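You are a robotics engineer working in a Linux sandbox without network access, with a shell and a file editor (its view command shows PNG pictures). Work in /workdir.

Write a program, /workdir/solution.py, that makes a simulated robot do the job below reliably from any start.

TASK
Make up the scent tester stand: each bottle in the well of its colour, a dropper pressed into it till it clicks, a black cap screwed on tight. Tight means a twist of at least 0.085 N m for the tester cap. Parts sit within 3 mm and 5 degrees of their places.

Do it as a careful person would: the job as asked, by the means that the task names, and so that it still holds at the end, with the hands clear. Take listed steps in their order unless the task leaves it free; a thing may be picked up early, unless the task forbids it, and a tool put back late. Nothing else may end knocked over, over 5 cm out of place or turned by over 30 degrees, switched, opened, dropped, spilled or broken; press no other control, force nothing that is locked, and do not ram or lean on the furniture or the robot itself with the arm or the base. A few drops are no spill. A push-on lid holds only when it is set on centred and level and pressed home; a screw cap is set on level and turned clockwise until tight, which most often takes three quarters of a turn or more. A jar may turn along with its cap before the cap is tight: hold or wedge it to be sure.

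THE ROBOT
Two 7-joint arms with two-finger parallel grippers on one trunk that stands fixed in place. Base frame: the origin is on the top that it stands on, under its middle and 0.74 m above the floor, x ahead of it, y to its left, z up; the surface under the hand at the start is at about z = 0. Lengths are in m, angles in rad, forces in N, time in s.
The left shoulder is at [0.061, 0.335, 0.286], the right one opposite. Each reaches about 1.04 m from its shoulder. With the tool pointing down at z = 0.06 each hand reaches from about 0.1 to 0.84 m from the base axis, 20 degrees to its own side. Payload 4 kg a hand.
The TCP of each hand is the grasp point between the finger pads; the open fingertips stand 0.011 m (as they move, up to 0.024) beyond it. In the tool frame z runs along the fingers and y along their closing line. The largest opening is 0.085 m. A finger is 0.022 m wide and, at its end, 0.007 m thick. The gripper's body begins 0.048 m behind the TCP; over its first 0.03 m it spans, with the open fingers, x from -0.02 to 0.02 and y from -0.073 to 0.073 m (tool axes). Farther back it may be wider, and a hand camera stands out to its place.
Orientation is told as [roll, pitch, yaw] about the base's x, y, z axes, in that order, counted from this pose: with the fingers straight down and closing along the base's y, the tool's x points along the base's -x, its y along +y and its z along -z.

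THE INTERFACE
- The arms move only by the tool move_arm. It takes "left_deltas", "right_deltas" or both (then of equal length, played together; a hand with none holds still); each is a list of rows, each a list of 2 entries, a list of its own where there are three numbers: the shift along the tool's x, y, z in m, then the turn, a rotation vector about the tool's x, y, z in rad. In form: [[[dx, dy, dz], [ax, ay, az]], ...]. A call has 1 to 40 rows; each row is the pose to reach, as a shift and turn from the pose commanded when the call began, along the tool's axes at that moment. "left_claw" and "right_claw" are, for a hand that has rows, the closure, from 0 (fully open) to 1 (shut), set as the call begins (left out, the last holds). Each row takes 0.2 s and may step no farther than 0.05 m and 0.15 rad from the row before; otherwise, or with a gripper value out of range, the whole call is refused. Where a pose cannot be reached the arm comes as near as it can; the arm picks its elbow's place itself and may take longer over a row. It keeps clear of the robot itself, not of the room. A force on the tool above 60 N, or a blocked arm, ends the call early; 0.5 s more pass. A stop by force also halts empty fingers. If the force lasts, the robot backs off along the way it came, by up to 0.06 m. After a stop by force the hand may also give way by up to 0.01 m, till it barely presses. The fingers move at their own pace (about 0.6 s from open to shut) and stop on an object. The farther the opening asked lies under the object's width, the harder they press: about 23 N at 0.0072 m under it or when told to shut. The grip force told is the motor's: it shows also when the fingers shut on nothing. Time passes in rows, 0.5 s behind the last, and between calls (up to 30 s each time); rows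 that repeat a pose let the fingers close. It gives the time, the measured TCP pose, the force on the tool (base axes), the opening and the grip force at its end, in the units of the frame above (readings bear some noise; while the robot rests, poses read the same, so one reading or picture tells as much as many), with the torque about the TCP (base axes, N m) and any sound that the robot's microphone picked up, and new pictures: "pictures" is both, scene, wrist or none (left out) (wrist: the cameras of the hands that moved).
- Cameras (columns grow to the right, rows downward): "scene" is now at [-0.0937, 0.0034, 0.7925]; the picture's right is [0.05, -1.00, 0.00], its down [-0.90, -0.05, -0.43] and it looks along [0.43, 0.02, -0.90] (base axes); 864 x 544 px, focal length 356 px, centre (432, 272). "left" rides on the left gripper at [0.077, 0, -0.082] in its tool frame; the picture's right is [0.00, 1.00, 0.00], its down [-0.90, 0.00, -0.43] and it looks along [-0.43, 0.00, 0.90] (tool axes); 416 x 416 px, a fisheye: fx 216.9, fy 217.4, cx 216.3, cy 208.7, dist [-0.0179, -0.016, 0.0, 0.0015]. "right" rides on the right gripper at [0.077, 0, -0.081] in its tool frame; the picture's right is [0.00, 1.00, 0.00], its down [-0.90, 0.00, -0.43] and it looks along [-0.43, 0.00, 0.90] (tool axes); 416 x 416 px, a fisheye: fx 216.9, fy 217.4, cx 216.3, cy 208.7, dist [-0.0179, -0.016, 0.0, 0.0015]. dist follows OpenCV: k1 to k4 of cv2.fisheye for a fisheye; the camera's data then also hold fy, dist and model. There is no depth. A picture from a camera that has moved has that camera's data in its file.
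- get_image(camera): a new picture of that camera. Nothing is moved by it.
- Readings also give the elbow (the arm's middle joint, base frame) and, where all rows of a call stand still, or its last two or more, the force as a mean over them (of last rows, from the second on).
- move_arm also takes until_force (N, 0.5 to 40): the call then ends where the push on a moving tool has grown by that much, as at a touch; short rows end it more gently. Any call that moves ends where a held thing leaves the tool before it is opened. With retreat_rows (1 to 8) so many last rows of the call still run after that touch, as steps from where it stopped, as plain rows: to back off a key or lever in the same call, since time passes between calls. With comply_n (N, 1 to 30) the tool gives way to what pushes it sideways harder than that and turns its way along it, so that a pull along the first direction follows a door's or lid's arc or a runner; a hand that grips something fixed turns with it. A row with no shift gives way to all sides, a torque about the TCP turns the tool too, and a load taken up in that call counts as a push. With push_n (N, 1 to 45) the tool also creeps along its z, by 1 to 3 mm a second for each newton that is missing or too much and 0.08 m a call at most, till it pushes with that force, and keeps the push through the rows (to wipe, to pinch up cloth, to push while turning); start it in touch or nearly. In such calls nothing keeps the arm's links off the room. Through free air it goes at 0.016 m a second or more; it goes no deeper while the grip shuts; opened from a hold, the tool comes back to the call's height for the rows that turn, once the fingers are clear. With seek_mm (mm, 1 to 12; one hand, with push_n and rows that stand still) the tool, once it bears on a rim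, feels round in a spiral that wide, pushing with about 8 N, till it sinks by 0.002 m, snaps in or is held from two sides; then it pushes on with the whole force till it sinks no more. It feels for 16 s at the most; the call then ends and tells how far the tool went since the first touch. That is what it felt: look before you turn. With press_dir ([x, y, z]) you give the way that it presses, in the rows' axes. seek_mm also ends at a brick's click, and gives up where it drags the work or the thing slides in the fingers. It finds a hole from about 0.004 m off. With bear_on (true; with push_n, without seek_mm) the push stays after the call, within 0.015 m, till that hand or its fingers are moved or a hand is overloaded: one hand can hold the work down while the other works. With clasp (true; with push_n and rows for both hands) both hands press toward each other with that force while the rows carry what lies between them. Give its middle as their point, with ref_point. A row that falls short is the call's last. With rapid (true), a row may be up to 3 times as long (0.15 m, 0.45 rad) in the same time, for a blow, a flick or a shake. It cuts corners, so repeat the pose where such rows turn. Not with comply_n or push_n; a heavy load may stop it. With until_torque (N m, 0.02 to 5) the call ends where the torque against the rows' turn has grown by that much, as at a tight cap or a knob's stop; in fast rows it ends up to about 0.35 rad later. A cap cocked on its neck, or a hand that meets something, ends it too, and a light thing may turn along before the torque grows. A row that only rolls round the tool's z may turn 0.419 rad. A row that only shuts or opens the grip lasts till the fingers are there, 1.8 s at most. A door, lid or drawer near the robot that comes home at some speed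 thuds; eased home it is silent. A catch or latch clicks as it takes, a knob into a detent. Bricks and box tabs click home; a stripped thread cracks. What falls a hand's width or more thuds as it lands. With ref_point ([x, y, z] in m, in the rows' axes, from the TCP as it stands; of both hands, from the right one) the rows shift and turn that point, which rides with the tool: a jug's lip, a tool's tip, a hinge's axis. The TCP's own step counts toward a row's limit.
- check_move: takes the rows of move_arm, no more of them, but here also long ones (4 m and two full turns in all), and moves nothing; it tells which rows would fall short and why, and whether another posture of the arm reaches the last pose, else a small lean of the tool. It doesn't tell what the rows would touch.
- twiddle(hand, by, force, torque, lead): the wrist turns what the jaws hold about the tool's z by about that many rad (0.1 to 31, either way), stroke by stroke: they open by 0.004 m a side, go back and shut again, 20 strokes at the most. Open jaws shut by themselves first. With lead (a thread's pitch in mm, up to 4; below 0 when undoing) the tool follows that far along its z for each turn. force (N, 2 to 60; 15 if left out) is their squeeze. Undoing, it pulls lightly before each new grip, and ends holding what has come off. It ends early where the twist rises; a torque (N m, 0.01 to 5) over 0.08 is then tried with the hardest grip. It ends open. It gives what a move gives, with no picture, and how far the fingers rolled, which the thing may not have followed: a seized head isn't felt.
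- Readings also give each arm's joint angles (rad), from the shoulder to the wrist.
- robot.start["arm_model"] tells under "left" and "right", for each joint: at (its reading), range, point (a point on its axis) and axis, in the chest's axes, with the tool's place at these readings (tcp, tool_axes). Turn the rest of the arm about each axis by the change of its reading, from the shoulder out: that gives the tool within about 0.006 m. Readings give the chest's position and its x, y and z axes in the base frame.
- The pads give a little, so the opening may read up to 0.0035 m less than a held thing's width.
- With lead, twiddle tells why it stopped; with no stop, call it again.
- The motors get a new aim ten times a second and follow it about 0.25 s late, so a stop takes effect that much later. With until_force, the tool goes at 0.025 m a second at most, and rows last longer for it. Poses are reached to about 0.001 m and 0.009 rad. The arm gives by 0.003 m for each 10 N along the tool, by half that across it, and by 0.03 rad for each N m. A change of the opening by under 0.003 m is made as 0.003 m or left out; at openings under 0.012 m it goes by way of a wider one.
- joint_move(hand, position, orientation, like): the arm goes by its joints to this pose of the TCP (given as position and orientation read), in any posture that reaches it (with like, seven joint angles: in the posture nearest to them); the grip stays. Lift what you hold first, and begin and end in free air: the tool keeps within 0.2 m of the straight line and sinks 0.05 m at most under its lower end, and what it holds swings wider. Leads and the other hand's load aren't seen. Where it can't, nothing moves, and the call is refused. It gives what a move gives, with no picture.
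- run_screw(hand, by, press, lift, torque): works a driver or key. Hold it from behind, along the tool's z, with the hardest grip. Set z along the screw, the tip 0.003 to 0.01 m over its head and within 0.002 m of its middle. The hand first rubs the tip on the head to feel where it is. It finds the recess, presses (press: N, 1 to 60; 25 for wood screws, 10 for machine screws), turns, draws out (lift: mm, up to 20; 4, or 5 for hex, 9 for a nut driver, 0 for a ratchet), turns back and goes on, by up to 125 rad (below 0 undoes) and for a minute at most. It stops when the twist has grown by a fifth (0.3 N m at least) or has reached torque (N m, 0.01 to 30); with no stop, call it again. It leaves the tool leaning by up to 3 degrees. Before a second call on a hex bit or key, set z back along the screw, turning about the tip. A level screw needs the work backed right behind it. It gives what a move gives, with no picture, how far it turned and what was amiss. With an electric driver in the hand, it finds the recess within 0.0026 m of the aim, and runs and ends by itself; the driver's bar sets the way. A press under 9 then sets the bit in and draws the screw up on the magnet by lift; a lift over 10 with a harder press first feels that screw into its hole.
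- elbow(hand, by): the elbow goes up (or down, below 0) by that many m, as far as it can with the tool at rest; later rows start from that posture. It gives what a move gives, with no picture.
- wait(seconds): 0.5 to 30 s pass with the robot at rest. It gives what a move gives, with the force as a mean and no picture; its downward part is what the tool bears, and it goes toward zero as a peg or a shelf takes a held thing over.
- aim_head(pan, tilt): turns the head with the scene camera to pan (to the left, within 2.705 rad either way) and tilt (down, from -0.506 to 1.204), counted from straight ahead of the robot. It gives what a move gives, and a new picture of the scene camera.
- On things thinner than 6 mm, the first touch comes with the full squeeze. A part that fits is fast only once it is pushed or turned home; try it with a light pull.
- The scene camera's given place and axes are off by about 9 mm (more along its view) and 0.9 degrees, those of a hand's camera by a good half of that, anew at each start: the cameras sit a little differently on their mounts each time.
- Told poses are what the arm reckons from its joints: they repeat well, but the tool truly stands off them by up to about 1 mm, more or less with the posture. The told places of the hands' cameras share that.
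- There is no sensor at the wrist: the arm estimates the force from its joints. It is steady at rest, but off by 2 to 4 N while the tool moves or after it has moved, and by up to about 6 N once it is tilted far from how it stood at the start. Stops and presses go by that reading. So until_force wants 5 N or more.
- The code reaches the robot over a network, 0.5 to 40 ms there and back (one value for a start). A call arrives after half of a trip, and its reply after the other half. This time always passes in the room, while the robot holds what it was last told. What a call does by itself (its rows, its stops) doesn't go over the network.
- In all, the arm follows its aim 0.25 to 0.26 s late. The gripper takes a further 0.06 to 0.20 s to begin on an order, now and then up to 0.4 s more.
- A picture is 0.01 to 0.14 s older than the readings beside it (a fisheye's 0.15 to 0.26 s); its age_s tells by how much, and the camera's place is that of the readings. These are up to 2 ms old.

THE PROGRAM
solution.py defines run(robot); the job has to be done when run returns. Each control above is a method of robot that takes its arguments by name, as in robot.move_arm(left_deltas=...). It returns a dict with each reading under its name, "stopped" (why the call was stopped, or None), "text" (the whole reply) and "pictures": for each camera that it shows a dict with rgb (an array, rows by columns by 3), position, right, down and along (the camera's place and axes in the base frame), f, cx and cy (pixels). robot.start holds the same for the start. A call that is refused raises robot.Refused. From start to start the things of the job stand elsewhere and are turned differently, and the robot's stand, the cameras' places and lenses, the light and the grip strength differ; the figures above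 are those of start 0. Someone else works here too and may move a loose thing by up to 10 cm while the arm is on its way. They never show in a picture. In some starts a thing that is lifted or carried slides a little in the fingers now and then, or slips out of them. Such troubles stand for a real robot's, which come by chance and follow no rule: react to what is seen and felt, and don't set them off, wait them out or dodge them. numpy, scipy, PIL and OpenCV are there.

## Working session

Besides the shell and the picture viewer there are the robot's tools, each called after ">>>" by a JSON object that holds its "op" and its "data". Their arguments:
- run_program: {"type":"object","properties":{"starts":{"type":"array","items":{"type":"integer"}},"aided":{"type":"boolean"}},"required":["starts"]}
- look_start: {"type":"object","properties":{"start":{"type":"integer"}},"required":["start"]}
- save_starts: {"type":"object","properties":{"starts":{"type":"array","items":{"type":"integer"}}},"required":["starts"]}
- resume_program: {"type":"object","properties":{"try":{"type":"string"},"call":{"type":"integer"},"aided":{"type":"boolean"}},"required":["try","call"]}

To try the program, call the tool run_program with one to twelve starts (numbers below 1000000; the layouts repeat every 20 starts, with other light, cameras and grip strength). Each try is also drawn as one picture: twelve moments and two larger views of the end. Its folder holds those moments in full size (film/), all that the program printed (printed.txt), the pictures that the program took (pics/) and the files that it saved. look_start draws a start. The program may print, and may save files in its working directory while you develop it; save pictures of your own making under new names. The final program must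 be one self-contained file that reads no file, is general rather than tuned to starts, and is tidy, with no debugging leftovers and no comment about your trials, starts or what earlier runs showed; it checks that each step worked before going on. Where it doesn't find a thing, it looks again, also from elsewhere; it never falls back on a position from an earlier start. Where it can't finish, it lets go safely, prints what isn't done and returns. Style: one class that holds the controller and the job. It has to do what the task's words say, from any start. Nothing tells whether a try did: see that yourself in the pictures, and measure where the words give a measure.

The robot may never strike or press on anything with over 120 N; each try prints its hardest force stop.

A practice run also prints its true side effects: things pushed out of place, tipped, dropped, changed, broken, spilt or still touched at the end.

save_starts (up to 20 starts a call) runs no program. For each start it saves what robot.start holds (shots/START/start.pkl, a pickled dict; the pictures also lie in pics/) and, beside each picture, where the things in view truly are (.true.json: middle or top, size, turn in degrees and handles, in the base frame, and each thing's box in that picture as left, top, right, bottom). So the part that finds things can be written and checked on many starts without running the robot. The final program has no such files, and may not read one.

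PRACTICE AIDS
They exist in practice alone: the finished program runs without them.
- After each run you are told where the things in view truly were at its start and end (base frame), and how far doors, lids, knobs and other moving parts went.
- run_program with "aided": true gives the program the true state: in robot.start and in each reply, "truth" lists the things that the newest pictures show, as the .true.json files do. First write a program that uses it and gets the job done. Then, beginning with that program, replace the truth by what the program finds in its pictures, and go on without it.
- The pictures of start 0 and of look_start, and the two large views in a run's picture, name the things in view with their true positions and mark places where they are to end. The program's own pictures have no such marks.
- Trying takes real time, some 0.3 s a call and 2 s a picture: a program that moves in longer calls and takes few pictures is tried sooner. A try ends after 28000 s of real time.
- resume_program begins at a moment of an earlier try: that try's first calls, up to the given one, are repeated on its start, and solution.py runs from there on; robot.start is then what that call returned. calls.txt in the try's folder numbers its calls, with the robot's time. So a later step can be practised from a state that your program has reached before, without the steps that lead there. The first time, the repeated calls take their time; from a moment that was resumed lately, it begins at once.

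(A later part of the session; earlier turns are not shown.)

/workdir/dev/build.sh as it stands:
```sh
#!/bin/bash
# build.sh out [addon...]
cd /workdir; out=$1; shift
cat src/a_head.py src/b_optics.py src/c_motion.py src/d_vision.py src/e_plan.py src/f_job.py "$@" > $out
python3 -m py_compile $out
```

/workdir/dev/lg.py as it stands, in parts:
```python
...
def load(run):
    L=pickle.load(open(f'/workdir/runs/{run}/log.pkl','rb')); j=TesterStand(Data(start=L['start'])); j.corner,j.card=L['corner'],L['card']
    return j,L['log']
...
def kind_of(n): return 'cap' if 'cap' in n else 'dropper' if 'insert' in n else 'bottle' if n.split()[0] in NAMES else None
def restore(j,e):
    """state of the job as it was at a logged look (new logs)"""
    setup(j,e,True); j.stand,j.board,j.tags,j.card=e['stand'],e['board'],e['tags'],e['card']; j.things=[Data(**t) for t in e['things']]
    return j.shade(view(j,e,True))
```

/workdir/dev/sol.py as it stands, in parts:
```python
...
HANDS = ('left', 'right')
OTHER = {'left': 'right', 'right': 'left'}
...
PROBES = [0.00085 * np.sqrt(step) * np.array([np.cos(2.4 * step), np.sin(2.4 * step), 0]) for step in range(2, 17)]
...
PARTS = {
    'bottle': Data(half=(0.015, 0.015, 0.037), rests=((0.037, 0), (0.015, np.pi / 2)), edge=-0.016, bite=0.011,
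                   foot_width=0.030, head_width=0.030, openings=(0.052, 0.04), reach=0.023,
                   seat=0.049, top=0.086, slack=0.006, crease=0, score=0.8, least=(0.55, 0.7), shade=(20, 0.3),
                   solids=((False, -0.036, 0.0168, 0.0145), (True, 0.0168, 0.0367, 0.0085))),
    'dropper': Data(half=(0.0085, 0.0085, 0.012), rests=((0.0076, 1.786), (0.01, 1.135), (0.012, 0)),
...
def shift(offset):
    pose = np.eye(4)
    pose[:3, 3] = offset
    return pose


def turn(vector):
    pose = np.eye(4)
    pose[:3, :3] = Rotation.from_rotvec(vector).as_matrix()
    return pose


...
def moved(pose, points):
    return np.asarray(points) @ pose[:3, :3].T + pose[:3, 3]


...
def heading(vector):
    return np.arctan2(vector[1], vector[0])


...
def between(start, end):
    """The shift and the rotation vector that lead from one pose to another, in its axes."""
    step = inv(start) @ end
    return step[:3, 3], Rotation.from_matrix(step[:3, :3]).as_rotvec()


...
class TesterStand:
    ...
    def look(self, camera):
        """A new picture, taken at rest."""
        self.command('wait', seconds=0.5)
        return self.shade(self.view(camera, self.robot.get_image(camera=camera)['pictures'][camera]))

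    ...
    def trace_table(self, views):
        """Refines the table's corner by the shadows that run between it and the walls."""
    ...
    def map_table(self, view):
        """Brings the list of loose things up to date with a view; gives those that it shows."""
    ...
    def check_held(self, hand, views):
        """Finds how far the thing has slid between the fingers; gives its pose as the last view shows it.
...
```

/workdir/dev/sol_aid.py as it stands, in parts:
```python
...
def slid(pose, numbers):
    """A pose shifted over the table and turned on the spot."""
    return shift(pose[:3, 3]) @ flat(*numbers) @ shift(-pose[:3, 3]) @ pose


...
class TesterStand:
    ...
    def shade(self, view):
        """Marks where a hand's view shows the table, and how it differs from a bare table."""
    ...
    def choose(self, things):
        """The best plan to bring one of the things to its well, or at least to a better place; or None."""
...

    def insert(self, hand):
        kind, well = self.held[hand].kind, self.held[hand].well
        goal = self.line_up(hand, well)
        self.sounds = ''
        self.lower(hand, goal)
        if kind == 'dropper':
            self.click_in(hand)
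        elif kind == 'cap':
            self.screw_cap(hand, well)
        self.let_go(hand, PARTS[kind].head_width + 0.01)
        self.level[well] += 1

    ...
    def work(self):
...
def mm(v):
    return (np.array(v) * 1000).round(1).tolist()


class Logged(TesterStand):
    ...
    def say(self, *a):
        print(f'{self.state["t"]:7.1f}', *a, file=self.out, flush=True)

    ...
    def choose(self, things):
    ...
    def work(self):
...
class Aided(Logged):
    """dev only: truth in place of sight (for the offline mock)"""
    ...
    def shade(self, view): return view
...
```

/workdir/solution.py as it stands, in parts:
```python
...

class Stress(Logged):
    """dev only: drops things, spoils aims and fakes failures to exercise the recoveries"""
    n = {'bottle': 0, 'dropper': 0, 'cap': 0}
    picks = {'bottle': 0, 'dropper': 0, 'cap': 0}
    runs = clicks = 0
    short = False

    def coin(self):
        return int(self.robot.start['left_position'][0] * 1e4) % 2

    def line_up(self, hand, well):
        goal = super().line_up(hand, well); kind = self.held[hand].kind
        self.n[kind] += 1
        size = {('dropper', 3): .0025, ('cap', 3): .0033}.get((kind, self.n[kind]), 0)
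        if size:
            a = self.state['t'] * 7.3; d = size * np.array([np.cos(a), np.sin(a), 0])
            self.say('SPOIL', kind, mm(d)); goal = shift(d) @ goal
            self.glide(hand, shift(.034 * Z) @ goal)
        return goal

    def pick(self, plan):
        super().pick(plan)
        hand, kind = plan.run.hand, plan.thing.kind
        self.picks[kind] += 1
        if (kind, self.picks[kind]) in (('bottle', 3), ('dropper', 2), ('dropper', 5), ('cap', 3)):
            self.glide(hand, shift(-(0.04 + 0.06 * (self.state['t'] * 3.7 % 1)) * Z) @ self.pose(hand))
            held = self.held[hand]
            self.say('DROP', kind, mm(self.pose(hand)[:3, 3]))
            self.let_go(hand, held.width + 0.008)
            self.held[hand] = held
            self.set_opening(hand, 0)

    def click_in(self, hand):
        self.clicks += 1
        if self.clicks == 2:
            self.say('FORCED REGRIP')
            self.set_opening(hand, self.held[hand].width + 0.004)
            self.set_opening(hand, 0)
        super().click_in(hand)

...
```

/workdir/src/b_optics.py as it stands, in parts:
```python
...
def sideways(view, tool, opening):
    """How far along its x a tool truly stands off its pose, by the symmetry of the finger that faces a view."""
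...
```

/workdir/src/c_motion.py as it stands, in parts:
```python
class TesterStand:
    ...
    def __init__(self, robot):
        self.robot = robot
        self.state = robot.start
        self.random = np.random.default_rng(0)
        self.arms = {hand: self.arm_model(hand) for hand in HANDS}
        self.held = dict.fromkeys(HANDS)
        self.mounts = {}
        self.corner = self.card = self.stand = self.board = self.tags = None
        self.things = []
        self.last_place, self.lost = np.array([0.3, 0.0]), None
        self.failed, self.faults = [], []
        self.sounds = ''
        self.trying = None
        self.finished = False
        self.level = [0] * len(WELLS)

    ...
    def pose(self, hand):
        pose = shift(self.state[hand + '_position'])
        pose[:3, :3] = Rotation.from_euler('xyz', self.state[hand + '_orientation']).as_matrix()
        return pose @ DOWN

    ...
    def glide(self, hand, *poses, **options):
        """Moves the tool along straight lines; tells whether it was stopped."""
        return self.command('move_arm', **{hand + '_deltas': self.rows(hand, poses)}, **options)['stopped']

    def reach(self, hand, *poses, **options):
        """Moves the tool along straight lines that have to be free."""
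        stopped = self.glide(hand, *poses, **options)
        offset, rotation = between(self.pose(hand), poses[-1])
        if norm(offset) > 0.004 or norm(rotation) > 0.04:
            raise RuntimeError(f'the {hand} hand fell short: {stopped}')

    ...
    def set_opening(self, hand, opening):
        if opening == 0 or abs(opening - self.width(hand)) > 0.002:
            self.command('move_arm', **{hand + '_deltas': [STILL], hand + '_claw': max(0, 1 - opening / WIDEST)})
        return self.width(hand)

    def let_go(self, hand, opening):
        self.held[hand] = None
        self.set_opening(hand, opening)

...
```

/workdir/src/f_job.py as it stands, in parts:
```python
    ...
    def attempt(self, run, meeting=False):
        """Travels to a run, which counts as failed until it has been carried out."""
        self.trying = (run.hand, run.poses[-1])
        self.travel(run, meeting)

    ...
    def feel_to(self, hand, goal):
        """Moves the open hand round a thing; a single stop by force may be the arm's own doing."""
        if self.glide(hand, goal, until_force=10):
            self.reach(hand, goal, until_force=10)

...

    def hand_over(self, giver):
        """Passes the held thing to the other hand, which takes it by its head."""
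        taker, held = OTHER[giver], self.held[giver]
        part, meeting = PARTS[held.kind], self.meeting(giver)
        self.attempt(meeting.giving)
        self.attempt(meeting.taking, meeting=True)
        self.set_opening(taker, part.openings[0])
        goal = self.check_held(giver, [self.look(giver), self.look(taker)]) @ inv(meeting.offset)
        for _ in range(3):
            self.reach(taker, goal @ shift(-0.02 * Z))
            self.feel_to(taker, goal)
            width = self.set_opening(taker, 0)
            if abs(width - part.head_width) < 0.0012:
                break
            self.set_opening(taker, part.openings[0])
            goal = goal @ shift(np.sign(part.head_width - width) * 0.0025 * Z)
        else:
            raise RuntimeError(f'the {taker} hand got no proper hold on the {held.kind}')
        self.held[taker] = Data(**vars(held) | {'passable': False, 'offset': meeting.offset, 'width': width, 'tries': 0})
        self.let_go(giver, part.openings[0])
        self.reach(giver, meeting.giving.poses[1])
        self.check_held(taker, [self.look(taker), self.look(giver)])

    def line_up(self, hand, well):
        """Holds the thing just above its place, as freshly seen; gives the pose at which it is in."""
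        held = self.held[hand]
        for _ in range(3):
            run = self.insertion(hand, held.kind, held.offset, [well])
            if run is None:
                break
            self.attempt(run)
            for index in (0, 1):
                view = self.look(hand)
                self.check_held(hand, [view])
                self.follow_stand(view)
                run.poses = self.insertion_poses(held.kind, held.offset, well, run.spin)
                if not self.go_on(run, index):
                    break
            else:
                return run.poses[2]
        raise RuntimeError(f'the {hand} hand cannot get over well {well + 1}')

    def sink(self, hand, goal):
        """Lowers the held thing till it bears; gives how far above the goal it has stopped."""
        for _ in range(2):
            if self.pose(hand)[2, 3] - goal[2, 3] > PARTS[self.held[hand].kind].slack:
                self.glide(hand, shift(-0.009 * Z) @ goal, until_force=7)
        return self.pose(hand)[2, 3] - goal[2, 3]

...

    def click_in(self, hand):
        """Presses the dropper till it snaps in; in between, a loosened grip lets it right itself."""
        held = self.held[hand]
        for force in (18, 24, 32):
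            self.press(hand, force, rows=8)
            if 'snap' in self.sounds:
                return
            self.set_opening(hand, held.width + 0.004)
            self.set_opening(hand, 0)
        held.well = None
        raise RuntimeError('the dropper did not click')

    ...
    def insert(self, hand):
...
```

```bash
cd /workdir; python3 - <<'E'
p='/workdir/src/f_job.py'; s=open(p).read()
old=s[s.index("    def hand_over(self, giver):"):s.index("    def line_up(self, hand, well):")]
new='''    def take_over(self, taker, kind, goal):
        """Closes the hand on the head of a thing in the other hand; the grip's width tells whether it is right."""
        part = PARTS[kind]
        for _ in range(3):
            self.reach(taker, goal @ shift(-0.02 * Z))
            self.feel_to(taker, goal)
            width = self.set_opening(taker, 0)
            if abs(width - part.head_width) < 0.0012:
                return width
            self.set_opening(taker, part.openings[0])
            goal = goal @ shift(np.sign(part.head_width - width) * 0.0025 * Z)
        raise RuntimeError(f'the {taker} hand got no proper hold on the {kind}')

    def hand_over(self, giver):
        """Passes the held thing to the other hand; where that hand truly stands is seen from the giver."""
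        taker, held = OTHER[giver], self.held[giver]
        opening, meeting = PARTS[held.kind].openings[0], self.meeting(giver)
        self.attempt(meeting.giving)
        self.attempt(meeting.taking, meeting=True)
        self.set_opening(taker, opening)
        own, facing = self.look(giver), self.look(taker)
        facing.pose = self.mismatch[taker] @ facing.pose
        seen = self.check_held(giver, [own, facing])
        width = self.take_over(taker, held.kind, inv(self.mismatch[taker]) @ seen @ inv(meeting.offset))
        given = self.pose(giver) @ held.offset
        held = self.held[taker] = Data(**vars(held) | dict(passable=False, offset=meeting.offset, width=width, tries=0))
        self.let_go(giver, opening)
        self.reach(giver, meeting.giving.poses[1])
        own, facing, tool = self.look(taker), self.look(giver), self.pose(taker)
        self.mismatch[taker] = shift(sideways(facing, tool, width) * tool[:3, 0])
        facing.pose = inv(self.mismatch[taker]) @ facing.pose
        held.offset = shift(between(self.mismatch[taker] @ tool, given)[0] * X) @ held.offset
        self.check_held(taker, [own, facing])

'''
s=s.replace(old,new)
old=s[s.index("    def sink(self, hand, goal):"):s.index("    def click_in(self, hand):")]
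new='''    def is_in(self, hand, goal):
        """Tells whether the held thing has got down to its goal, or has been heard to snap in."""
        return 'snap' in self.sounds or self.pose(hand)[2, 3] - goal[2, 3] <= PARTS[self.held[hand].kind].slack

    def sink(self, hand, goal):
        """Lowers the held thing till it bears; gives how far above the goal it has stopped."""
        for _ in range(2):
            if not self.is_in(hand, goal):
                self.glide(hand, shift(-0.009 * Z) @ goal, until_force=7)
        return self.pose(hand)[2, 3] - goal[2, 3]

    def lower(self, hand, goal):
        """Lowers the thing into its place; if it lands on the rim, hops round in a spiral till it goes in."""
        held, height = self.held[hand], self.sink(hand, goal)
        if held.kind == 'cap' and height > 0.02:
            held.offset, held.well = held.offset @ turn(np.pi * X), None
            raise RuntimeError('the cap is held upside down')
        for probe in PROBES:
            if not self.is_in(hand, goal):
                aim = shift(moved(turn(heading(goal[:3, 0]) * Z), probe)) @ goal
                self.glide(hand, shift(0.004 * Z) @ self.pose(hand), shift((height + 0.004) * Z) @ aim)
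                height = self.sink(hand, aim)
        if height < -0.0075 or not self.is_in(hand, goal):
            raise RuntimeError(f'the {held.kind} does not go into its place')

'''
s=s.replace(old,new)
open(p,'w').write(s)
p='/workdir/src/c_motion.py'; s=open(p).read()
s=s.replace("        self.mounts = {}\n","        self.mounts, self.mismatch = {}, dict.fromkeys(HANDS, np.eye(4))\n")
open(p,'w').write(s)
E
grep -c "" src/f_job.py; grep -h "heard\|snap\|click" runs/015_start10[2-5]/trace.txt | grep -v "click_in" | sed -E 's/.*(heard[^,]*).*/\1/' | sort | uniq -c | sort -rn | head; python3 - <<'E'
import sys; sys.path.insert(0,'/workdir/dev')
from lg import *
for run in sorted(glob.glob('/workdir/runs/01[245]_start*')):
    j,L=load(run.split('/')[-1]); last={}; out=[]
    for i,e in enumerate(L):
        for t in e['truth'] or []:
            if kind_of(t['name']) in('cap','dropper'): continue
            c=np.array(t['centre']); p=last.get(t['name'])
            if p is not None and norm(c-p[0])>.008 and abs(c[2]-p[0][2])<.002 and c[2]<.04: out.append((i,t['name'],(c-p[0]).round(3)[:2].tolist(),round(e['state']['t'])))
            last[t['name']]=(c,t['yaw'])
    print(run[-12:],out)
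E
```

```text
300
      5 heard: snap'
      1 heard: thud']
s/012_start2 []
s/012_start3 []
s/012_start4 []
s/012_start5 []
s/012_start6 []
s/012_start7 []
s/012_start8 []
s/012_start9 []
s/014_start0 []
s/014_start1 []
/014_start10 []
/014_start11 []
/014_start12 []
/014_start13 []
/014_start14 []
/014_start15 []
/014_start16 []
/014_start17 []
/014_start18 []
/014_start19 []
015_start102 []
015_start103 []
015_start104 []
015_start105 []
015_start106 []
015_start107 []
015_start108 []
015_start109 []
```

```bash
cd /workdir; grep -H "FORGET" runs/01[245]_start*/trace.txt | awk '{print $1,$2,$4,$NF}' | sed 's/runs\///; s/\/trace.txt://' | awk '$NF>12 && $NF<110' | head -60
```

```text
014_start0 917.7 dropper 18
014_start11 1352.5 cap 57
014_start14 649.4 cap 65
014_start15 2723.6 dropper 108
014_start15 3064.9 dropper 100
014_start16 983.9 cap 99
015_start102 1042.8 cap 59
015_start102 1498.3 cap 16
015_start103 736.6 cap 63
015_start103 1391.2 cap 15
015_start104 405.3 cap 61
015_start105 777.6 cap 99
015_start105 1457.2 cap 15
015_start107 579.8 dropper 77
015_start107 1280.6 dropper 71
015_start109 1377.7 cap 16
```

```bash
cd /workdir; dev/build.sh dev/sol.py; cd dev; OMP_NUM_THREADS=1 python3 - <<'E'
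from lg import *
for run,corner,idx in (('015_start106',(.776,.579),[120]+list(range(143,175))),('015_start108',(.779,.73),range(140,212))):
    j,L=load(run); j.corner=np.array(corner)
    for i in idx:
        e=L[i]
        if e['tag'] not in('look_at','close_in'): continue
        v=restore(j,e); j.things=[]; seen=j.map_table(v)
        out=[]
        for x in seen:
            d=min([norm(x.pose[:3,3]-t['centre']) for t in e['truth'] if kind_of(t['name'])==x.kind],default=1)
            if d>.006 or '106' in run: out.append((x.kind,x.pose[:3,3].round(3).tolist(),round(d*1000)))
        if out: print(run,i,e['tag'],out)
E
cd ..; dev/build.sh dev/sol_aid.py dev/log.py dev/aid.py; cd dev; OMP_NUM_THREADS=1 timeout 500 python3 fake.py 7 | tail -5
```

```text
015_start106 120 look_at [('cap', [0.216, -0.585, 0.018], 2), ('cap', [0.253, -0.389, 0.013], 2), ('cap', [0.171, -0.372, 0.013], 2)]
015_start106 144 look_at [('cap', [0.217, -0.585, 0.018], 2)]
015_start106 146 look_at [('cap', [0.217, -0.585, 0.018], 1)]
015_start106 147 look_at [('cap', [0.209, -0.59, 0.013], 11)]
015_start106 160 look_at [('cap', [0.216, -0.585, 0.018], 2)]
015_start106 161 look_at [('cap', [0.212, -0.59, 0.013], 8)]
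015_start106 162 look_at [('cap', [0.218, -0.585, 0.018], 1)]
015_start106 163 look_at [('cap', [0.208, -0.589, 0.013], 11)]
END t 20.0 level [0, 0, 0, 0, 0] pics 6Traceback (most recent call last):
  File "/workdir/dev/fake.py", line 74, in <module>
    for k in sys.argv[1:]: go(int(k))
                           ~~^^^^^^^^
  File "/workdir/dev/fake.py", line 70, in go
    t=time.time(); r=Fake(k,T); j=Aided(r); j.work()
                                            ~~~~~~^^
  File "/workdir/dev/sol_aid.py", line 1865, in work
    super().work()
    ~~~~~~~~~~~~^^
  File "/workdir/dev/sol_aid.py", line 1713, in work
    if self.persist(self.get_bearings, lambda: self.tags is not None, 16):
       ~~~~~~~~~~~~^^^^^^^^^^^^^^^^^^^^^^^^^^^^^^^^^^^^^^^^^^^^^^^^^^^^^^
  File "/workdir/dev/sol_aid.py", line 1861, in persist
    return super().persist(traced, done, tries)
           ~~~~~~~~~~~~~~~^^^^^^^^^^^^^^^^^^^^^
  File "/workdir/dev/sol_aid.py", line 1696, in persist
    step()
    ~~~~^^
  File "/workdir/dev/sol_aid.py", line 1854, in traced
    step()
    ~~~~^^
  File "/workdir/dev/sol_aid.py", line 1062, in get_bearings
    self.trace_table(views)
    ~~~~~~~~~~~~~~~~^^^^^^^
  File "/workdir/dev/sol_aid.py", line 946, in trace_table
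    pixels = project(view, grid)
  File "/workdir/dev/sol_aid.py", line 222, in project
    if view.dist is None:
       ^^^^^^^^^
AttributeError: 'types.SimpleNamespace' object has no attribute 'dist'
```

```bash
cd /workdir; cat dev/aid.py | head -70
```

```text
class Aided(Logged):
    """dev only: truth in place of sight (for the offline mock)"""
    def true(self, view, word):
        return [t for t in (view.truth or []) if word in t['name']]

    def shade(self, view): return view
    def view(self, camera, picture):
        return super().view(camera, picture) if camera == 'scene' else Data(camera=camera, pose=shift(picture['position']))

    def locate(self, fixture, views):
        t = self.true(views[0], 'stand' if fixture is STAND else 'board')[0]
        return flat(*t['centre'][:2], np.radians(t['yaw']))

    def calibrate(self, hand, views): assert views
    def take_stock(self, views):
        self.tags = np.eye(5, 3); self.board = self.locate(BOARD, views); self.map_table(views[0])
    def follow(self, fixture, pose, view): return pose
    def check_held(self, hand, views): return self.pose(hand) @ self.held[hand].offset
    def shows_seated(self, *a): return True

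    def let_go(self, hand, opening):
        held = self.held[hand]
        if held is not None:
            self.dropped = self.pose(hand) @ held.offset
        super().let_go(hand, opening)

    def map_table(self, view):
        self.things = [t for t in self.things if hasattr(t, 'name')]
        for t in view.truth or []:
            name, c = t['name'], np.array(t['centre'])
            kind = kind_of(name)
            if kind is None or c[2] > 0.043:
                continue
            well = NAMES.index(name.split()[0]) if kind == 'bottle' else None
            old = [o for o in self.things if o.name == name]
            yaw = np.radians(t['yaw']) + np.pi * (kind == 'cap')
            pose = rest_pose(min(PARTS[kind].rests, key=lambda r: abs(r[0] - c[2])), *c[:2], yaw)
            if old:
                old[0].pose = pose
            else:
                self.things.append(Data(kind=kind, well=well, pose=pose, name=name, clues=np.zeros(3)))
        return list(self.things)


def run(robot):
    Aided(robot).work()
```

```bash
cd /workdir; python3 - <<'E'
p='dev/aid.py'; s=open(p).read()
s=s.replace("class Aided(Logged):","sideways = lambda *a: 0.0\n\n\nclass Aided(Logged):").replace("    def shade(self, view): return view","    def shade(self, view): return view\n    def trace_table(self, views): pass")
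open(p,'w').write(s)
p='dev/log.py'; s=open(p).read()
s=s.replace("    def insert(self, hand):","""    def hand_over(self, giver):
        super().hand_over(giver)
        self.say('MISMATCH', OTHER[giver], mm(self.mismatch[OTHER[giver]][:3, 3]), 'offset', mm(self.held[OTHER[giver]].offset[:3, 3]))

    def insert(self, hand):""")
open(p,'w').write(s)
open('dev/stress2.py','w').write('''

class Stress(Logged):
    """dev only: makes the program believe the stand or a thing elsewhere, as if it had been moved"""
    picks = ups = 0

    def coin(self):
        return int(abs(self.robot.start['left_position'][0]) * 1e4) % 3

    def jolt(self):
        a = self.state['t'] * 7.3; d = (0.03 + 0.07 * (self.state['t'] * 3.1 % 1)) * np.array([np.cos(a), np.sin(a)])
        self.say('JOLT', mm(d)); return (*d, 0.3 * np.sin(3 * a))

    def line_up(self, hand, well):
        self.ups += 1
        if self.ups == (1, 4, 8)[self.coin()]:
            self.stand = slid(self.stand, self.jolt())
        return super().line_up(hand, well)

    def next_plan(self, kind):
        plan = super().next_plan(kind)
        if sys._getframe(1).f_code.co_name == 'close_in' and 'seen' not in sys._getframe(1).f_locals:
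            self.picks += 1
            if self.picks in (2 + self.coin(), 7 + self.coin()):
                plan.thing.pose = slid(plan.thing.pose, self.jolt())
                plan = self.choose([plan.thing]) or plan
        return plan


def run(robot):
    Stress(robot).work()
''')
E
dev/build.sh dev/sol_aid.py dev/log.py dev/aid.py; cd dev; OMP_NUM_THREADS=1 timeout 550 python3 fake.py 7 | tail -5; cd ..; dev/build.sh solution.py dev/log.py dev/stress2.py
```

```text
END t 1176.5 level [3, 3, 3, 3, 3] pics 142
start 7 cpu 28 relays 0 parks 25
```

>>> {"op": "run_program", "data": {"starts": [200,201,203,206,207,208,210,212,214,215,217,219], "aided": true}}

```text
start 200: the program ran to its end; ended at 1393 s after 768 calls; force stops 0; side effects: none; picture: runs/016_start200/film.png
truly, at the start (base frame, m): tester stand middle [0.199, 0.154, 0.015], turned 72.0 degrees; jasmine tester middle [0.344, 0.215, 0.037], turned 87.0 degrees; orange tester middle [0.385, 0.534, 0.037], turned -83.0 degrees; apple tester middle [0.351, 0.302, 0.037], turned 179.0 degrees; peony tester middle [0.231, 0.422, 0.037], turned 94.0 degrees; sandalwood tester middle [0.363, 0.152, 0.037], turned 107.0 degrees; dropper insert middle [0.197, -0.182, 0.007], turned -173.0 degrees; tester cap middle [0.369, -0.206, 0.013], turned 95.0 degrees; dropper insert middle [0.449, 0.041, 0.008], turned 9.0 degrees; tester cap middle [0.222, -0.044, 0.013], turned 119.0 degrees; dropper insert middle [0.415, -0.206, 0.008], turned -78.0 degrees; tester cap middle [0.434, 0.182, 0.013], turned 57.0 degrees; dropper insert middle [0.507, -0.242, 0.007], turned -85.0 degrees; tester cap middle [0.288, -0.346, 0.013], turned -150.0 degrees; dropper insert middle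 [0.271, -0.197, 0.008], turned 128.0 degrees; tester cap middle [0.565, -0.131, 0.013], turned 80.0 degrees
truly, at the end (base frame, m): tester stand middle [0.199, 0.154, 0.015], turned 72.0 degrees; jasmine tester middle [0.159, 0.05, 0.049], turned 72.0 degrees; orange tester middle [0.177, 0.102, 0.049], turned 73.0 degrees; apple tester middle [0.194, 0.156, 0.049], turned 163.0 degrees; peony tester middle [0.212, 0.209, 0.049], turned 72.0 degrees; sandalwood tester middle [0.229, 0.262, 0.049], turned -108.0 degrees; tester cap middle [0.229, 0.262, 0.09], turned 23.0 degrees; tester cap middle [0.194, 0.156, 0.09], turned 59.0 degrees; tester cap middle [0.212, 0.209, 0.09], turned 40.0 degrees; dropper insert middle [0.159, 0.05, 0.091], turned 175.0 degrees; tester cap middle [0.159, 0.05, 0.09], turned 61.0 degrees; tester cap middle [0.177, 0.102, 0.09], turned 41.0 degrees
Setback at 1245 s: it found no way there; nothing moved
Setback at 1245 s: it found no way there; nothing moved
Setback at 1245 s: it found no way there; nothing moved
END t 1392.5 level [3, 3, 3, 3, 3] pics 142

start 201: the program ran to its end; ended at 1427 s after 799 calls; force stops 0; side effects: none; picture: runs/016_start201/film.png
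truly, at the start (base frame, m): tester stand middle [0.305, 0.031, 0.015], turned -64.0 degrees; jasmine tester middle [0.532, 0.36, 0.037], turned 3.0 degrees; orange tester middle [0.453, -0.02, 0.037], turned 59.0 degrees; apple tester middle [0.07, 0.23, 0.037], turned -173.0 degrees; peony tester middle [0.454, 0.051, 0.037], turned 25.0 degrees; sandalwood tester middle [0.201, 0.351, 0.037], turned -134.0 degrees; dropper insert middle [0.23, -0.284, 0.007], turned 107.0 degrees; tester cap middle [0.489, -0.192, 0.013], turned 59.0 degrees; dropper insert middle [0.466, -0.118, 0.007], turned -100.0 degrees; tester cap middle [0.152, -0.324, 0.013], turned 154.0 degrees; dropper insert middle [0.514, -0.37, 0.007], turned -88.0 degrees; tester cap middle [0.394, -0.16, 0.013], turned 111.0 degrees; dropper insert middle [0.513, -0.427, 0.007], turned -45.0 degrees; tester cap middle [0.265, -0.206, 0.013], turned -91.0 degrees; dropper insert middle [0.384, -0.224, 0.007], turned -20.0 degrees; tester cap middle [0.342, -0.372, 0.013], turned 107.0 degrees
truly, at the end (base frame, m): tester stand middle [0.305, 0.031, 0.015], turned -64.0 degrees; jasmine tester middle [0.26, 0.133, 0.049], turned -154.0 degrees; orange tester middle [0.285, 0.083, 0.049], turned 28.0 degrees; apple tester middle [0.31, 0.034, 0.049], turned 28.0 degrees; peony tester middle [0.334, -0.017, 0.049], turned 26.0 degrees; sandalwood tester middle [0.359, -0.067, 0.049], turned -153.0 degrees; tester cap middle [0.31, 0.034, 0.09], turned 26.0 degrees; tester cap middle [0.26, 0.133, 0.09], turned 12.0 degrees; tester cap middle [0.359, -0.067, 0.09], turned -5.0 degrees; tester cap middle [0.334, -0.017, 0.09], turned 25.0 degrees; dropper insert middle [0.26, 0.133, 0.091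], turned 162.0 degrees; tester cap middle [0.285, 0.083, 0.09], turned 29.0 degrees
Setback at 548 s: the grip on the dropper is 24.1 mm wide
END t 1427.2 level [3, 3, 3, 3, 3] pics 149

start 203: the program ran to its end; ended at 1411 s after 781 calls; force stops 0; side effects: none; picture: runs/016_start203/film.png
truly, at the start (base frame, m): tester stand middle [0.282, 0.054, 0.015], turned 36.0 degrees; jasmine tester middle [0.493, 0.372, 0.037], turned 132.0 degrees; orange tester middle [0.313, 0.276, 0.037], turned 162.0 degrees; apple tester middle [0.492, 0.254, 0.037], turned 21.0 degrees; peony tester middle [0.243, 0.291, 0.037], turned -151.0 degrees; sandalwood tester middle [0.22, 0.496, 0.037], turned -107.0 degrees; dropper insert middle [0.315, -0.093, 0.007], turned 100.0 degrees; tester cap middle [0.506, -0.004, 0.013], turned -10.0 degrees; dropper insert middle [0.483, 0.184, 0.007], turned 20.0 degrees; tester cap middle [0.549, -0.249, 0.013], turned -176.0 degrees; dropper insert middle [0.285, -0.333, 0.007], turned 8.0 degrees; tester cap middle [0.213, -0.206, 0.013], turned 32.0 degrees; dropper insert middle [0.505, 0.1, 0.007], turned -74.0 degrees; tester cap middle [0.372, -0.248, 0.013], turned 70.0 degrees; dropper insert middle [0.337, -0.39, 0.007], turned -162.0 degrees; tester cap middle [0.415, -0.348, 0.013], turned 168.0 degrees
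truly, at the end (base frame, m): tester stand middle [0.282, 0.054, 0.015], turned 36.0 degrees; jasmine tester middle [0.189, -0.007, 0.049], turned 37.0 degrees; orange tester middle [0.235, 0.025, 0.049], turned 126.0 degrees; apple tester middle [0.279, 0.058, 0.049], turned -53.0 degrees; peony tester middle [0.325, 0.091, 0.049], turned -144.0 degrees; sandalwood tester middle [0.37, 0.124, 0.049], turned 37.0 degrees; tester cap middle [0.279, 0.058, 0.09], turned 96.0 degrees; tester cap middle [0.325, 0.091, 0.09], turned 96.0 degrees; tester cap middle [0.235, 0.025, 0.09], turned 47.0 degrees; tester cap middle [0.189, -0.007, 0.09], turned 36.0 degrees; dropper insert middle [0.37, 0.124, 0.091], turned -98.0 degrees; tester cap middle [0.37, 0.124, 0.09], turned 99.0 degrees
Setback at 119 s: the left hand cannot get over well 1
Setback at 119 s: the left hand cannot get over well 1
Setback at 119 s: the left hand cannot get over well 1
Setback at 266 s: the bottle cannot be seen from the right hand
Setback at 340 s: the left hand fell short: None
END t 1410.9 level [3, 3, 3, 3, 3] pics 147

start 206: the program ran to its end; ended at 1454 s after 807 calls; force stops 0; side effects: none; picture: runs/016_start206/film.png
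truly, at the start (base frame, m): tester stand middle [0.408, -0.038, 0.015], turned -85.0 degrees; jasmine tester middle [0.475, 0.195, 0.037], turned 144.0 degrees; orange tester middle [0.297, -0.024, 0.037], turned -73.0 degrees; apple tester middle [0.134, 0.195, 0.037], turned 73.0 degrees; peony tester middle [0.304, 0.324, 0.037], turned 128.0 degrees; sandalwood tester middle [0.349, 0.157, 0.037], turned 44.0 degrees; dropper insert middle [0.38, -0.366, 0.007], turned 105.0 degrees; tester cap middle [0.267, -0.548, 0.013], turned -138.0 degrees; dropper insert middle [0.325, -0.356, 0.007], turned -126.0 degrees; tester cap middle [0.191, -0.038, 0.013], turned 161.0 degrees; dropper insert middle [0.229, 0.032, 0.007], turned -180.0 degrees; tester cap middle [0.208, -0.222, 0.013], turned 8.0 degrees; dropper insert middle [0.316, -0.169, 0.007], turned 124.0 degrees; tester cap middle [0.172, -0.374, 0.013], turned 177.0 degrees; dropper insert middle [0.501, 0.064, 0.007], turned 55.0 degrees; tester cap middle [0.254, -0.391, 0.013], turned -176.0 degrees
truly, at the end (base frame, m): tester stand middle [0.408, -0.038, 0.015], turned -85.0 degrees; jasmine tester middle [0.404, 0.074, 0.049], turned -174.0 degrees; orange tester middle [0.409, 0.018, 0.049], turned -174.0 degrees; apple tester middle [0.413, -0.038, 0.049], turned 7.0 degrees; peony tester middle [0.418, -0.094, 0.049], turned -174.0 degrees; sandalwood tester middle [0.423, -0.149, 0.049], turned 3.0 degrees; tester cap middle [0.423, -0.149, 0.09], turned -56.0 degrees; tester cap middle [0.418, -0.094, 0.09], turned 7.0 degrees; tester cap middle [0.413, -0.038, 0.09], turned 8.0 degrees; dropper insert middle [0.409, 0.018, 0.091], turned 139.0 degrees; tester cap middle [0.409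, 0.018, 0.09], turned 20.0 degrees; tester cap middle [0.404, 0.074, 0.09], turned 18.0 degrees
Setback at 175 s: the bottle cannot be seen from the right hand
Setback at 307 s: the bottle slipped out of the right hand
Setback at 347 s: the bottle slipped out of the right hand
Setback at 1056 s: it found no way there; nothing moved
END t 1453.7 level [3, 3, 3, 3, 3] pics 151

start 207: the program ran to its end; ended at 1646 s after 872 calls; force stops 0; side effects: none; picture: runs/016_start207/film.png
truly, at the start (base frame, m): tester stand middle [0.172, 0.15, 0.015], turned -93.0 degrees; jasmine tester middle [0.324, 0.323, 0.037], turned 90.0 degrees; orange tester middle [0.451, 0.371, 0.037], turned 97.0 degrees; apple tester middle [0.276, 0.089, 0.037], turned 118.0 degrees; peony tester middle [0.385, 0.494, 0.037], turned -166.0 degrees; sandalwood tester middle [0.382, 0.575, 0.037], turned 78.0 degrees; dropper insert middle [0.407, 0.101, 0.007], turned -171.0 degrees; tester cap middle [0.372, -0.22, 0.013], turned 97.0 degrees; dropper insert middle [0.342, 0.193, 0.007], turned 116.0 degrees; tester cap middle [0.193, -0.145, 0.013], turned -12.0 degrees; dropper insert middle [0.382, 0.27, 0.007], turned 63.0 degrees; tester cap middle [0.349, 0.005, 0.013], turned 40.0 degrees; dropper insert middle [0.426, 0.001, 0.007], turned -32.0 degrees; tester cap middle [0.23, -0.215, 0.013], turned -43.0 degrees; dropper insert middle [0.265, -0.115, 0.007], turned -131.0 degrees; tester cap middle [0.347, 0.069, 0.013], turned 100.0 degrees
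truly, at the end (base frame, m): tester stand middle [0.172, 0.151, 0.015], turned -93.0 degrees; jasmine tester middle [0.183, 0.262, 0.049], turned 88.0 degrees; orange tester middle [0.18, 0.206, 0.049], turned 89.0 degrees; apple tester middle [0.177, 0.15, 0.049], turned 177.0 degrees; peony tester middle [0.174, 0.095, 0.049], turned 87.0 degrees; sandalwood tester middle [0.171, 0.039, 0.049], turned -95.0 degrees; tester cap middle [0.171, 0.039, 0.09], turned 27.0 degrees; tester cap middle [0.183, 0.262, 0.09], turned -51.0 degrees; tester cap middle [0.18, 0.206, 0.09], turned 89.0 degrees; tester cap middle [0.174, 0.095, 0.09], turned 58.0 degrees; dropper insert middle [0.174, 0.095, 0.091], turned 164.0 degrees; tester cap middle [0.177, 0.15, 0.09], turned 56.0 degrees
Setback at 253 s: the right hand cannot get over well 1
Setback at 253 s: the right hand cannot get over well 1
Setback at 253 s: the right hand cannot get over well 1
Setback at 910 s: no hand got over a cap
END t 1646.2 level [3, 3, 3, 3, 3] pics 162

start 208: the program ran to its end; ended at 1350 s after 769 calls; force stops 0; side effects: none; picture: runs/016_start208/film.png
truly, at the start (base frame, m): tester stand middle [0.298, 0.003, 0.015], turned 179.0 degrees; jasmine tester middle [0.191, 0.461, 0.037], turned -33.0 degrees; orange tester middle [0.223, 0.287, 0.037], turned -115.0 degrees; apple tester middle [0.357, 0.37, 0.037], turned 103.0 degrees; peony tester middle [0.398, 0.239, 0.037], turned 8.0 degrees; sandalwood tester middle [0.476, 0.301, 0.037], turned -25.0 degrees; dropper insert middle [0.071, -0.163, 0.008], turned -139.0 degrees; tester cap middle [0.362, -0.181, 0.013], turned -71.0 degrees; dropper insert middle [0.5, -0.255, 0.007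], turned -156.0 degrees; tester cap middle [0.427, -0.224, 0.013], turned 16.0 degrees; dropper insert middle [0.274, 0.108, 0.007], turned 2.0 degrees; tester cap middle [0.446, 0.103, 0.013], turned 87.0 degrees; dropper insert middle [0.196, -0.173, 0.007], turned -110.0 degrees; tester cap middle [0.183, -0.122, 0.013], turned -170.0 degrees; dropper insert middle [0.271, -0.301, 0.007], turned -140.0 degrees; tester cap middle [0.261, -0.386, 0.013], turned 163.0 degrees
truly, at the end (base frame, m): tester stand middle [0.298, 0.003, 0.015], turned 179.0 degrees; jasmine tester middle [0.41, -0.005, 0.049], turned -91.0 degrees; orange tester middle [0.354, -0.004, 0.049], turned -91.0 degrees; apple tester middle [0.298, -0.002, 0.049], turned -1.0 degrees; peony tester middle [0.242, -0.001, 0.049], turned -91.0 degrees; sandalwood tester middle [0.186, 0.001, 0.049], turned -90.0 degrees; tester cap middle [0.298, -0.002, 0.09], turned -46.0 degrees; tester cap middle [0.41, -0.005, 0.09], turned 0.0 degrees; tester cap middle [0.186, 0.001, 0.09], turned 30.0 degrees; tester cap middle [0.242, -0.001, 0.09], turned 40.0 degrees; dropper insert middle [0.354, -0.004, 0.091], turned 136.0 degrees; tester cap middle [0.354, -0.004, 0.09], turned 44.0 degrees
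Setback at 465 s: the dropper cannot be seen from the left hand
END t 1350.3 level [3, 3, 3, 3, 3] pics 144

start 210: the program ran to its end; ended at 1352 s after 774 calls; force stops 0; side effects: none; picture: runs/016_start210/film.png
truly, at the start (base frame, m): tester stand middle [0.303, 0.067, 0.015], turned 45.0 degrees; jasmine tester middle [0.113, 0.047, 0.037], turned 132.0 degrees; orange tester middle [0.478, 0.316, 0.037], turned -135.0 degrees; apple tester middle [0.282, 0.314, 0.037], turned -144.0 degrees; peony tester middle [0.244, 0.402, 0.037], turned 102.0 degrees; sandalwood tester middle [0.342, 0.462, 0.037], turned 52.0 degrees; dropper insert middle [0.421, -0.293, 0.007], turned 64.0 degrees; tester cap middle [0.352, -0.112, 0.013], turned -57.0 degrees; dropper insert middle [0.114, -0.116, 0.007], turned -3.0 degrees; tester cap middle [0.504, -0.263, 0.013], turned -6.0 degrees; dropper insert middle [0.443, -0.341, 0.007], turned -137.0 degrees; tester cap middle [0.492, -0.206, 0.013], turned -11.0 degrees; dropper insert middle [0.178, -0.239, 0.007], turned -112.0 degrees; tester cap middle [0.364, -0.256, 0.013], turned 178.0 degrees; dropper insert middle [0.279, -0.362, 0.007], turned -99.0 degrees; tester cap middle [0.047, -0.122, 0.013], turned 47.0 degrees
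truly, at the end (base frame, m): tester stand middle [0.303, 0.067, 0.015], turned 45.0 degrees; jasmine tester middle [0.22, -0.009, 0.049], turned 136.0 degrees; orange tester middle [0.26, 0.031, 0.049], turned 45.0 degrees; apple tester middle [0.3, 0.07, 0.049], turned -44.0 degrees; peony tester middle [0.339, 0.11, 0.049], turned 43.0 degrees; sandalwood tester middle [0.379, 0.149, 0.049], turned -44.0 degrees; tester cap middle [0.22, -0.009, 0.09], turned 90.0 degrees; tester cap middle [0.339, 0.11, 0.09], turned 103.0 degrees; tester cap middle [0.26, 0.031, 0.09], turned 90.0 degrees; tester cap middle [0.379, 0.149, 0.09], turned -2.0 degrees; dropper insert middle [0.26, 0.031, 0.091], turned 139.0 degrees; tester cap middle [0.3, 0.07, 0.09], turned 15.0 degrees
Setback at 208 s: the bottle cannot be seen from the right hand
END t 1352.1 level [3, 3, 3, 3, 3] pics 145

start 212: the program ran to its end; ended at 1373 s after 743 calls; force stops 0; side effects: none; picture: runs/016_start212/film.png
truly, at the start (base frame, m): tester stand middle [0.468, 0.244, 0.015], turned -99.0 degrees; jasmine tester middle [0.251, 0.161, 0.037], turned -44.0 degrees; orange tester middle [0.348, 0.364, 0.037], turned 142.0 degrees; apple tester middle [0.285, 0.464, 0.037], turned -28.0 degrees; peony tester middle [0.249, 0.243, 0.037], turned 84.0 degrees; sandalwood tester middle [0.415, 0.465, 0.037], turned -166.0 degrees; dropper insert middle [0.312, -0.386, 0.007], turned -128.0 degrees; tester cap middle [0.536, -0.201, 0.013], turned 164.0 degrees; dropper insert middle [0.311, 0.017, 0.007], turned -151.0 degrees; tester cap middle [0.276, -0.092, 0.013], turned -87.0 degrees; dropper insert middle [0.49, -0.391, 0.007], turned -89.0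 degrees; tester cap middle [0.069, -0.103, 0.013], turned 147.0 degrees; dropper insert middle [0.346, 0.062, 0.007], turned -90.0 degrees; tester cap middle [0.236, -0.003, 0.013], turned 140.0 degrees; dropper insert middle [0.514, -0.053, 0.007], turned -89.0 degrees; tester cap middle [0.163, -0.286, 0.013], turned 2.0 degrees
truly, at the end (base frame, m): tester stand middle [0.468, 0.244, 0.015], turned -99.0 degrees; jasmine tester middle [0.49, 0.354, 0.049], turned 83.0 degrees; orange tester middle [0.482, 0.298, 0.049], turned 83.0 degrees; apple tester middle [0.473, 0.243, 0.049], turned -9.0 degrees; peony tester middle [0.465, 0.188, 0.049], turned 83.0 degrees; sandalwood tester middle [0.456, 0.133, 0.049], turned 83.0 degrees; tester cap middle [0.482, 0.298, 0.09], turned 143.0 degrees; tester cap middle [0.473, 0.243, 0.09], turned 125.0 degrees; tester cap middle [0.456, 0.133, 0.09], turned 21.0 degrees; tester cap middle [0.49, 0.354, 0.09], turned 144.0 degrees; tester cap middle [0.465, 0.188, 0.09], turned 25.0 degrees
Setback at 627 s: the dropper cannot be seen from the left hand
END t 1373.2 level [3, 3, 3, 3, 3] pics 141

start 214: the program ran to its end; ended at 1396 s after 789 calls; force stops 0; side effects: none; picture: runs/016_start214/film.png
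truly, at the start (base frame, m): tester stand middle [0.356, 0.207, 0.015], turned 51.0 degrees; jasmine tester middle [0.549, 0.463, 0.037], turned -128.0 degrees; orange tester middle [0.515, 0.302, 0.037], turned 7.0 degrees; apple tester middle [0.446, 0.548, 0.037], turned -162.0 degrees; peony tester middle [0.472, 0.416, 0.037], turned 16.0 degrees; sandalwood tester middle [0.134, 0.483, 0.037], turned -162.0 degrees; dropper insert middle [0.147, -0.23, 0.007], turned -178.0 degrees; tester cap middle [0.305, -0.15, 0.013], turned -49.0 degrees; dropper insert middle [0.164, -0.07, 0.007], turned -164.0 degrees; tester cap middle [0.233, -0.119, 0.013], turned 1.0 degrees; dropper insert middle [0.192, 0.19, 0.007], turned 37.0 degrees; tester cap middle [0.171, -0.162, 0.013], turned 113.0 degrees; dropper insert middle [0.406, 0.015, 0.007], turned -72.0 degrees; tester cap middle [0.185, 0.001, 0.013], turned -18.0 degrees; dropper insert middle [0.441, -0.219, 0.007], turned -50.0 degrees; tester cap middle [0.365, -0.282, 0.013], turned 12.0 degrees
truly, at the end (base frame, m): tester stand middle [0.356, 0.207, 0.015], turned 51.0 degrees; jasmine tester middle [0.282, 0.122, 0.049], turned 142.0 degrees; orange tester middle [0.317, 0.166, 0.049], turned -37.0 degrees; apple tester middle [0.352, 0.21, 0.049], turned -128.0 degrees; peony tester middle [0.387, 0.254, 0.049], turned 52.0 degrees; sandalwood tester middle [0.422, 0.298, 0.049], turned 142.0 degrees; tester cap middle [0.352, 0.21, 0.09], turned 34.0 degrees; tester cap middle [0.317, 0.166, 0.09], turned 23.0 degrees; tester cap middle [0.282, 0.122, 0.09], turned 35.0 degrees; tester cap middle [0.422, 0.298, 0.09], turned 143.0 degrees; tester cap middle [0.387, 0.254, 0.09], turned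 5.0 degrees
END t 1396.1 level [3, 3, 3, 3, 3] pics 154

start 215: the program ran to its end; ended at 1530 s after 797 calls; force stops 0; side effects: none; picture: runs/016_start215/film.png
truly, at the start (base frame, m): tester stand middle [0.261, 0.231, 0.015], turned -178.0 degrees; jasmine tester middle [0.154, 0.325, 0.037], turned 121.0 degrees; orange tester middle [0.305, 0.435, 0.037], turned 79.0 degrees; apple tester middle [0.311, -0.068, 0.037], turned -171.0 degrees; peony tester middle [0.517, 0.335, 0.037], turned 168.0 degrees; sandalwood tester middle [0.452, 0.303, 0.037], turned 114.0 degrees; dropper insert middle [0.397, -0.092, 0.007], turned 100.0 degrees; tester cap middle [0.385, 0.054, 0.013], turned -154.0 degrees; dropper insert middle [0.17, -0.207, 0.007], turned -94.0 degrees; tester cap middle [0.454, -0.256, 0.013], turned 21.0 degrees; dropper insert middle [0.577, -0.274, 0.007], turned -111.0 degrees; tester cap middle [0.473, -0.05, 0.013], turned -147.0 degrees; dropper insert middle [0.257, -0.226, 0.007], turned 163.0 degrees; tester cap middle [0.296, 0.024, 0.013], turned 100.0 degrees; dropper insert middle [0.214, -0.122, 0.007], turned -3.0 degrees; tester cap middle [0.285, -0.277, 0.013], turned 109.0 degrees
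truly, at the end (base frame, m): tester stand middle [0.261, 0.231, 0.015], turned -178.0 degrees; jasmine tester middle [0.373, 0.231, 0.049], turned 94.0 degrees; orange tester middle [0.318, 0.228, 0.049], turned 94.0 degrees; apple tester middle [0.261, 0.226, 0.049], turned -88.0 degrees; peony tester middle [0.206, 0.224, 0.049], turned -176.0 degrees; sandalwood tester middle [0.149, 0.221, 0.049], turned -87.0 degrees; tester cap middle [0.149, 0.221, 0.09], turned 155.0 degrees; tester cap middle [0.261, 0.226, 0.09], turned 21.0 degrees; tester cap middle [0.318, 0.228, 0.09], turned 34.0 degrees; tester cap middle [0.373, 0.231, 0.09], turned 115.0 degrees; tester cap middle [0.206, 0.224, 0.09], turned 35.0 degrees
Setback at 237 s: it found no way there; nothing moved
Setback at 408 s: the right hand cannot get over well 5
Setback at 408 s: the right hand cannot get over well 5
Setback at 408 s: the right hand cannot get over well 5
END t 1529.7 level [3, 3, 3, 3, 3] pics 145

start 217: the program ran to its end; ended at 1598 s after 910 calls; force stops 0; side effects: none; picture: runs/016_start217/film.png
truly, at the start (base frame, m): tester stand middle [0.334, 0.055, 0.015], turned -90.0 degrees; jasmine tester middle [0.403, 0.396, 0.037], turned -32.0 degrees; orange tester middle [0.196, 0.068, 0.037], turned 70.0 degrees; apple tester middle [0.409, 0.256, 0.037], turned -138.0 degrees; peony tester middle [0.314, 0.339, 0.037], turned 151.0 degrees; sandalwood tester middle [0.19, 0.127, 0.037], turned -111.0 degrees; dropper insert middle [0.194, 0.012, 0.007], turned 159.0 degrees; tester cap middle [0.163, -0.319, 0.013], turned -86.0 degrees; dropper insert middle [0.417, 0.195, 0.007], turned -100.0 degrees; tester cap middle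 [0.419, -0.265, 0.013], turned 25.0 degrees; dropper insert middle [0.192, -0.095, 0.007], turned -80.0 degrees; tester cap middle [0.436, -0.097, 0.013], turned -113.0 degrees; dropper insert middle [0.482, 0.049, 0.007], turned 148.0 degrees; tester cap middle [0.471, -0.408, 0.013], turned 158.0 degrees; dropper insert middle [0.425, 0.109, 0.007], turned 87.0 degrees; tester cap middle [0.519, -0.113, 0.013], turned 133.0 degrees
truly, at the end (base frame, m): tester stand middle [0.334, 0.055, 0.015], turned -90.0 degrees; jasmine tester middle [0.338, 0.167, 0.049], turned 1.0 degrees; orange tester middle [0.338, 0.111, 0.049], turned -179.0 degrees; apple tester middle [0.339, 0.055, 0.049], turned 0.0 degrees; peony tester middle [0.339, -0.001, 0.049], turned 91.0 degrees; sandalwood tester middle [0.339, -0.057, 0.049], turned -89.0 degrees; tester cap middle [0.339, 0.055, 0.09], turned 14.0 degrees; tester cap middle [0.339, -0.001, 0.09], turned 90.0 degrees; dropper insert middle [0.339, 0.055, 0.091], turned 137.0 degrees; tester cap middle [0.338, 0.111, 0.09], turned 157.0 degrees; tester cap middle [0.338, 0.167, 0.09], turned 120.0 degrees; tester cap middle [0.339, -0.057, 0.09], turned 2.0 degrees
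Setback at 246 s: the bottle slipped out of the right hand
Setback at 274 s: the bottle slipped out of the right hand
Setback at 942 s: it found no way there; nothing moved
Setback at 942 s: it found no way there; nothing moved
Setback at 942 s: it found no way there; nothing moved
Setback at 1009 s: the cap is held upside down
END t 1598.0 level [3, 3, 3, 3, 3] pics 175

start 219: the program ran to its end; ended at 1318 s after 736 calls; force stops 0; side effects: none; picture: runs/016_start219/film.png
truly, at the start (base frame, m): tester stand middle [0.258, -0.045, 0.015], turned 176.0 degrees; jasmine tester middle [0.249, 0.481, 0.037], turned 29.0 degrees; orange tester middle [0.391, 0.112, 0.037], turned 176.0 degrees; apple tester middle [0.21, 0.065, 0.037], turned 139.0 degrees; peony tester middle [0.238, 0.229, 0.037], turned 127.0 degrees; sandalwood tester middle [0.282, 0.112, 0.037], turned -173.0 degrees; dropper insert middle [0.464, -0.26, 0.007], turned 37.0 degrees; tester cap middle [0.192, 0.132, 0.013], turned -139.0 degrees; dropper insert middle [0.369, -0.334, 0.007], turned -96.0 degrees; tester cap middle [0.201, -0.293, 0.013], turned -75.0 degrees; dropper insert middle [0.302, -0.265, 0.007], turned -45.0 degrees; tester cap middle [0.28, 0.059, 0.013], turned -100.0 degrees; dropper insert middle [0.377, -0.226, 0.007], turned -92.0 degrees; tester cap middle [0.428, -0.204, 0.013], turned 55.0 degrees; dropper insert middle [0.137, 0.079, 0.007], turned 155.0 degrees; tester cap middle [0.038, -0.194, 0.013], turned 88.0 degrees
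truly, at the end (base frame, m): tester stand middle [0.258, -0.045, 0.015], turned 176.0 degrees; jasmine tester middle [0.369, -0.059, 0.049], turned -2.0 degrees; orange tester middle [0.313, -0.055, 0.049], turned 84.0 degrees; apple tester middle [0.258, -0.05, 0.049], turned 84.0 degrees; peony tester middle [0.202, -0.046, 0.049], turned 84.0 degrees; sandalwood tester middle [0.145, -0.042, 0.049], turned 176.0 degrees; tester cap middle [0.258, -0.05, 0.09], turned 84.0 degrees; tester cap middle [0.202, -0.046, 0.09], turned 24.0 degrees; tester cap middle [0.313, -0.055, 0.09], turned 85.0 degrees; dropper insert middle [0.145, -0.042, 0.091], turned -137.0 degrees; tester cap middle [0.369, -0.059, 0.09], turned -2.0 degrees; tester cap middle [0.145, -0.042, 0.09], turned 28.0 degrees
Setback at 502 s: the dropper cannot be seen from the right hand
END t 1318.0 level [3, 3, 3, 3, 3] pics 138
```

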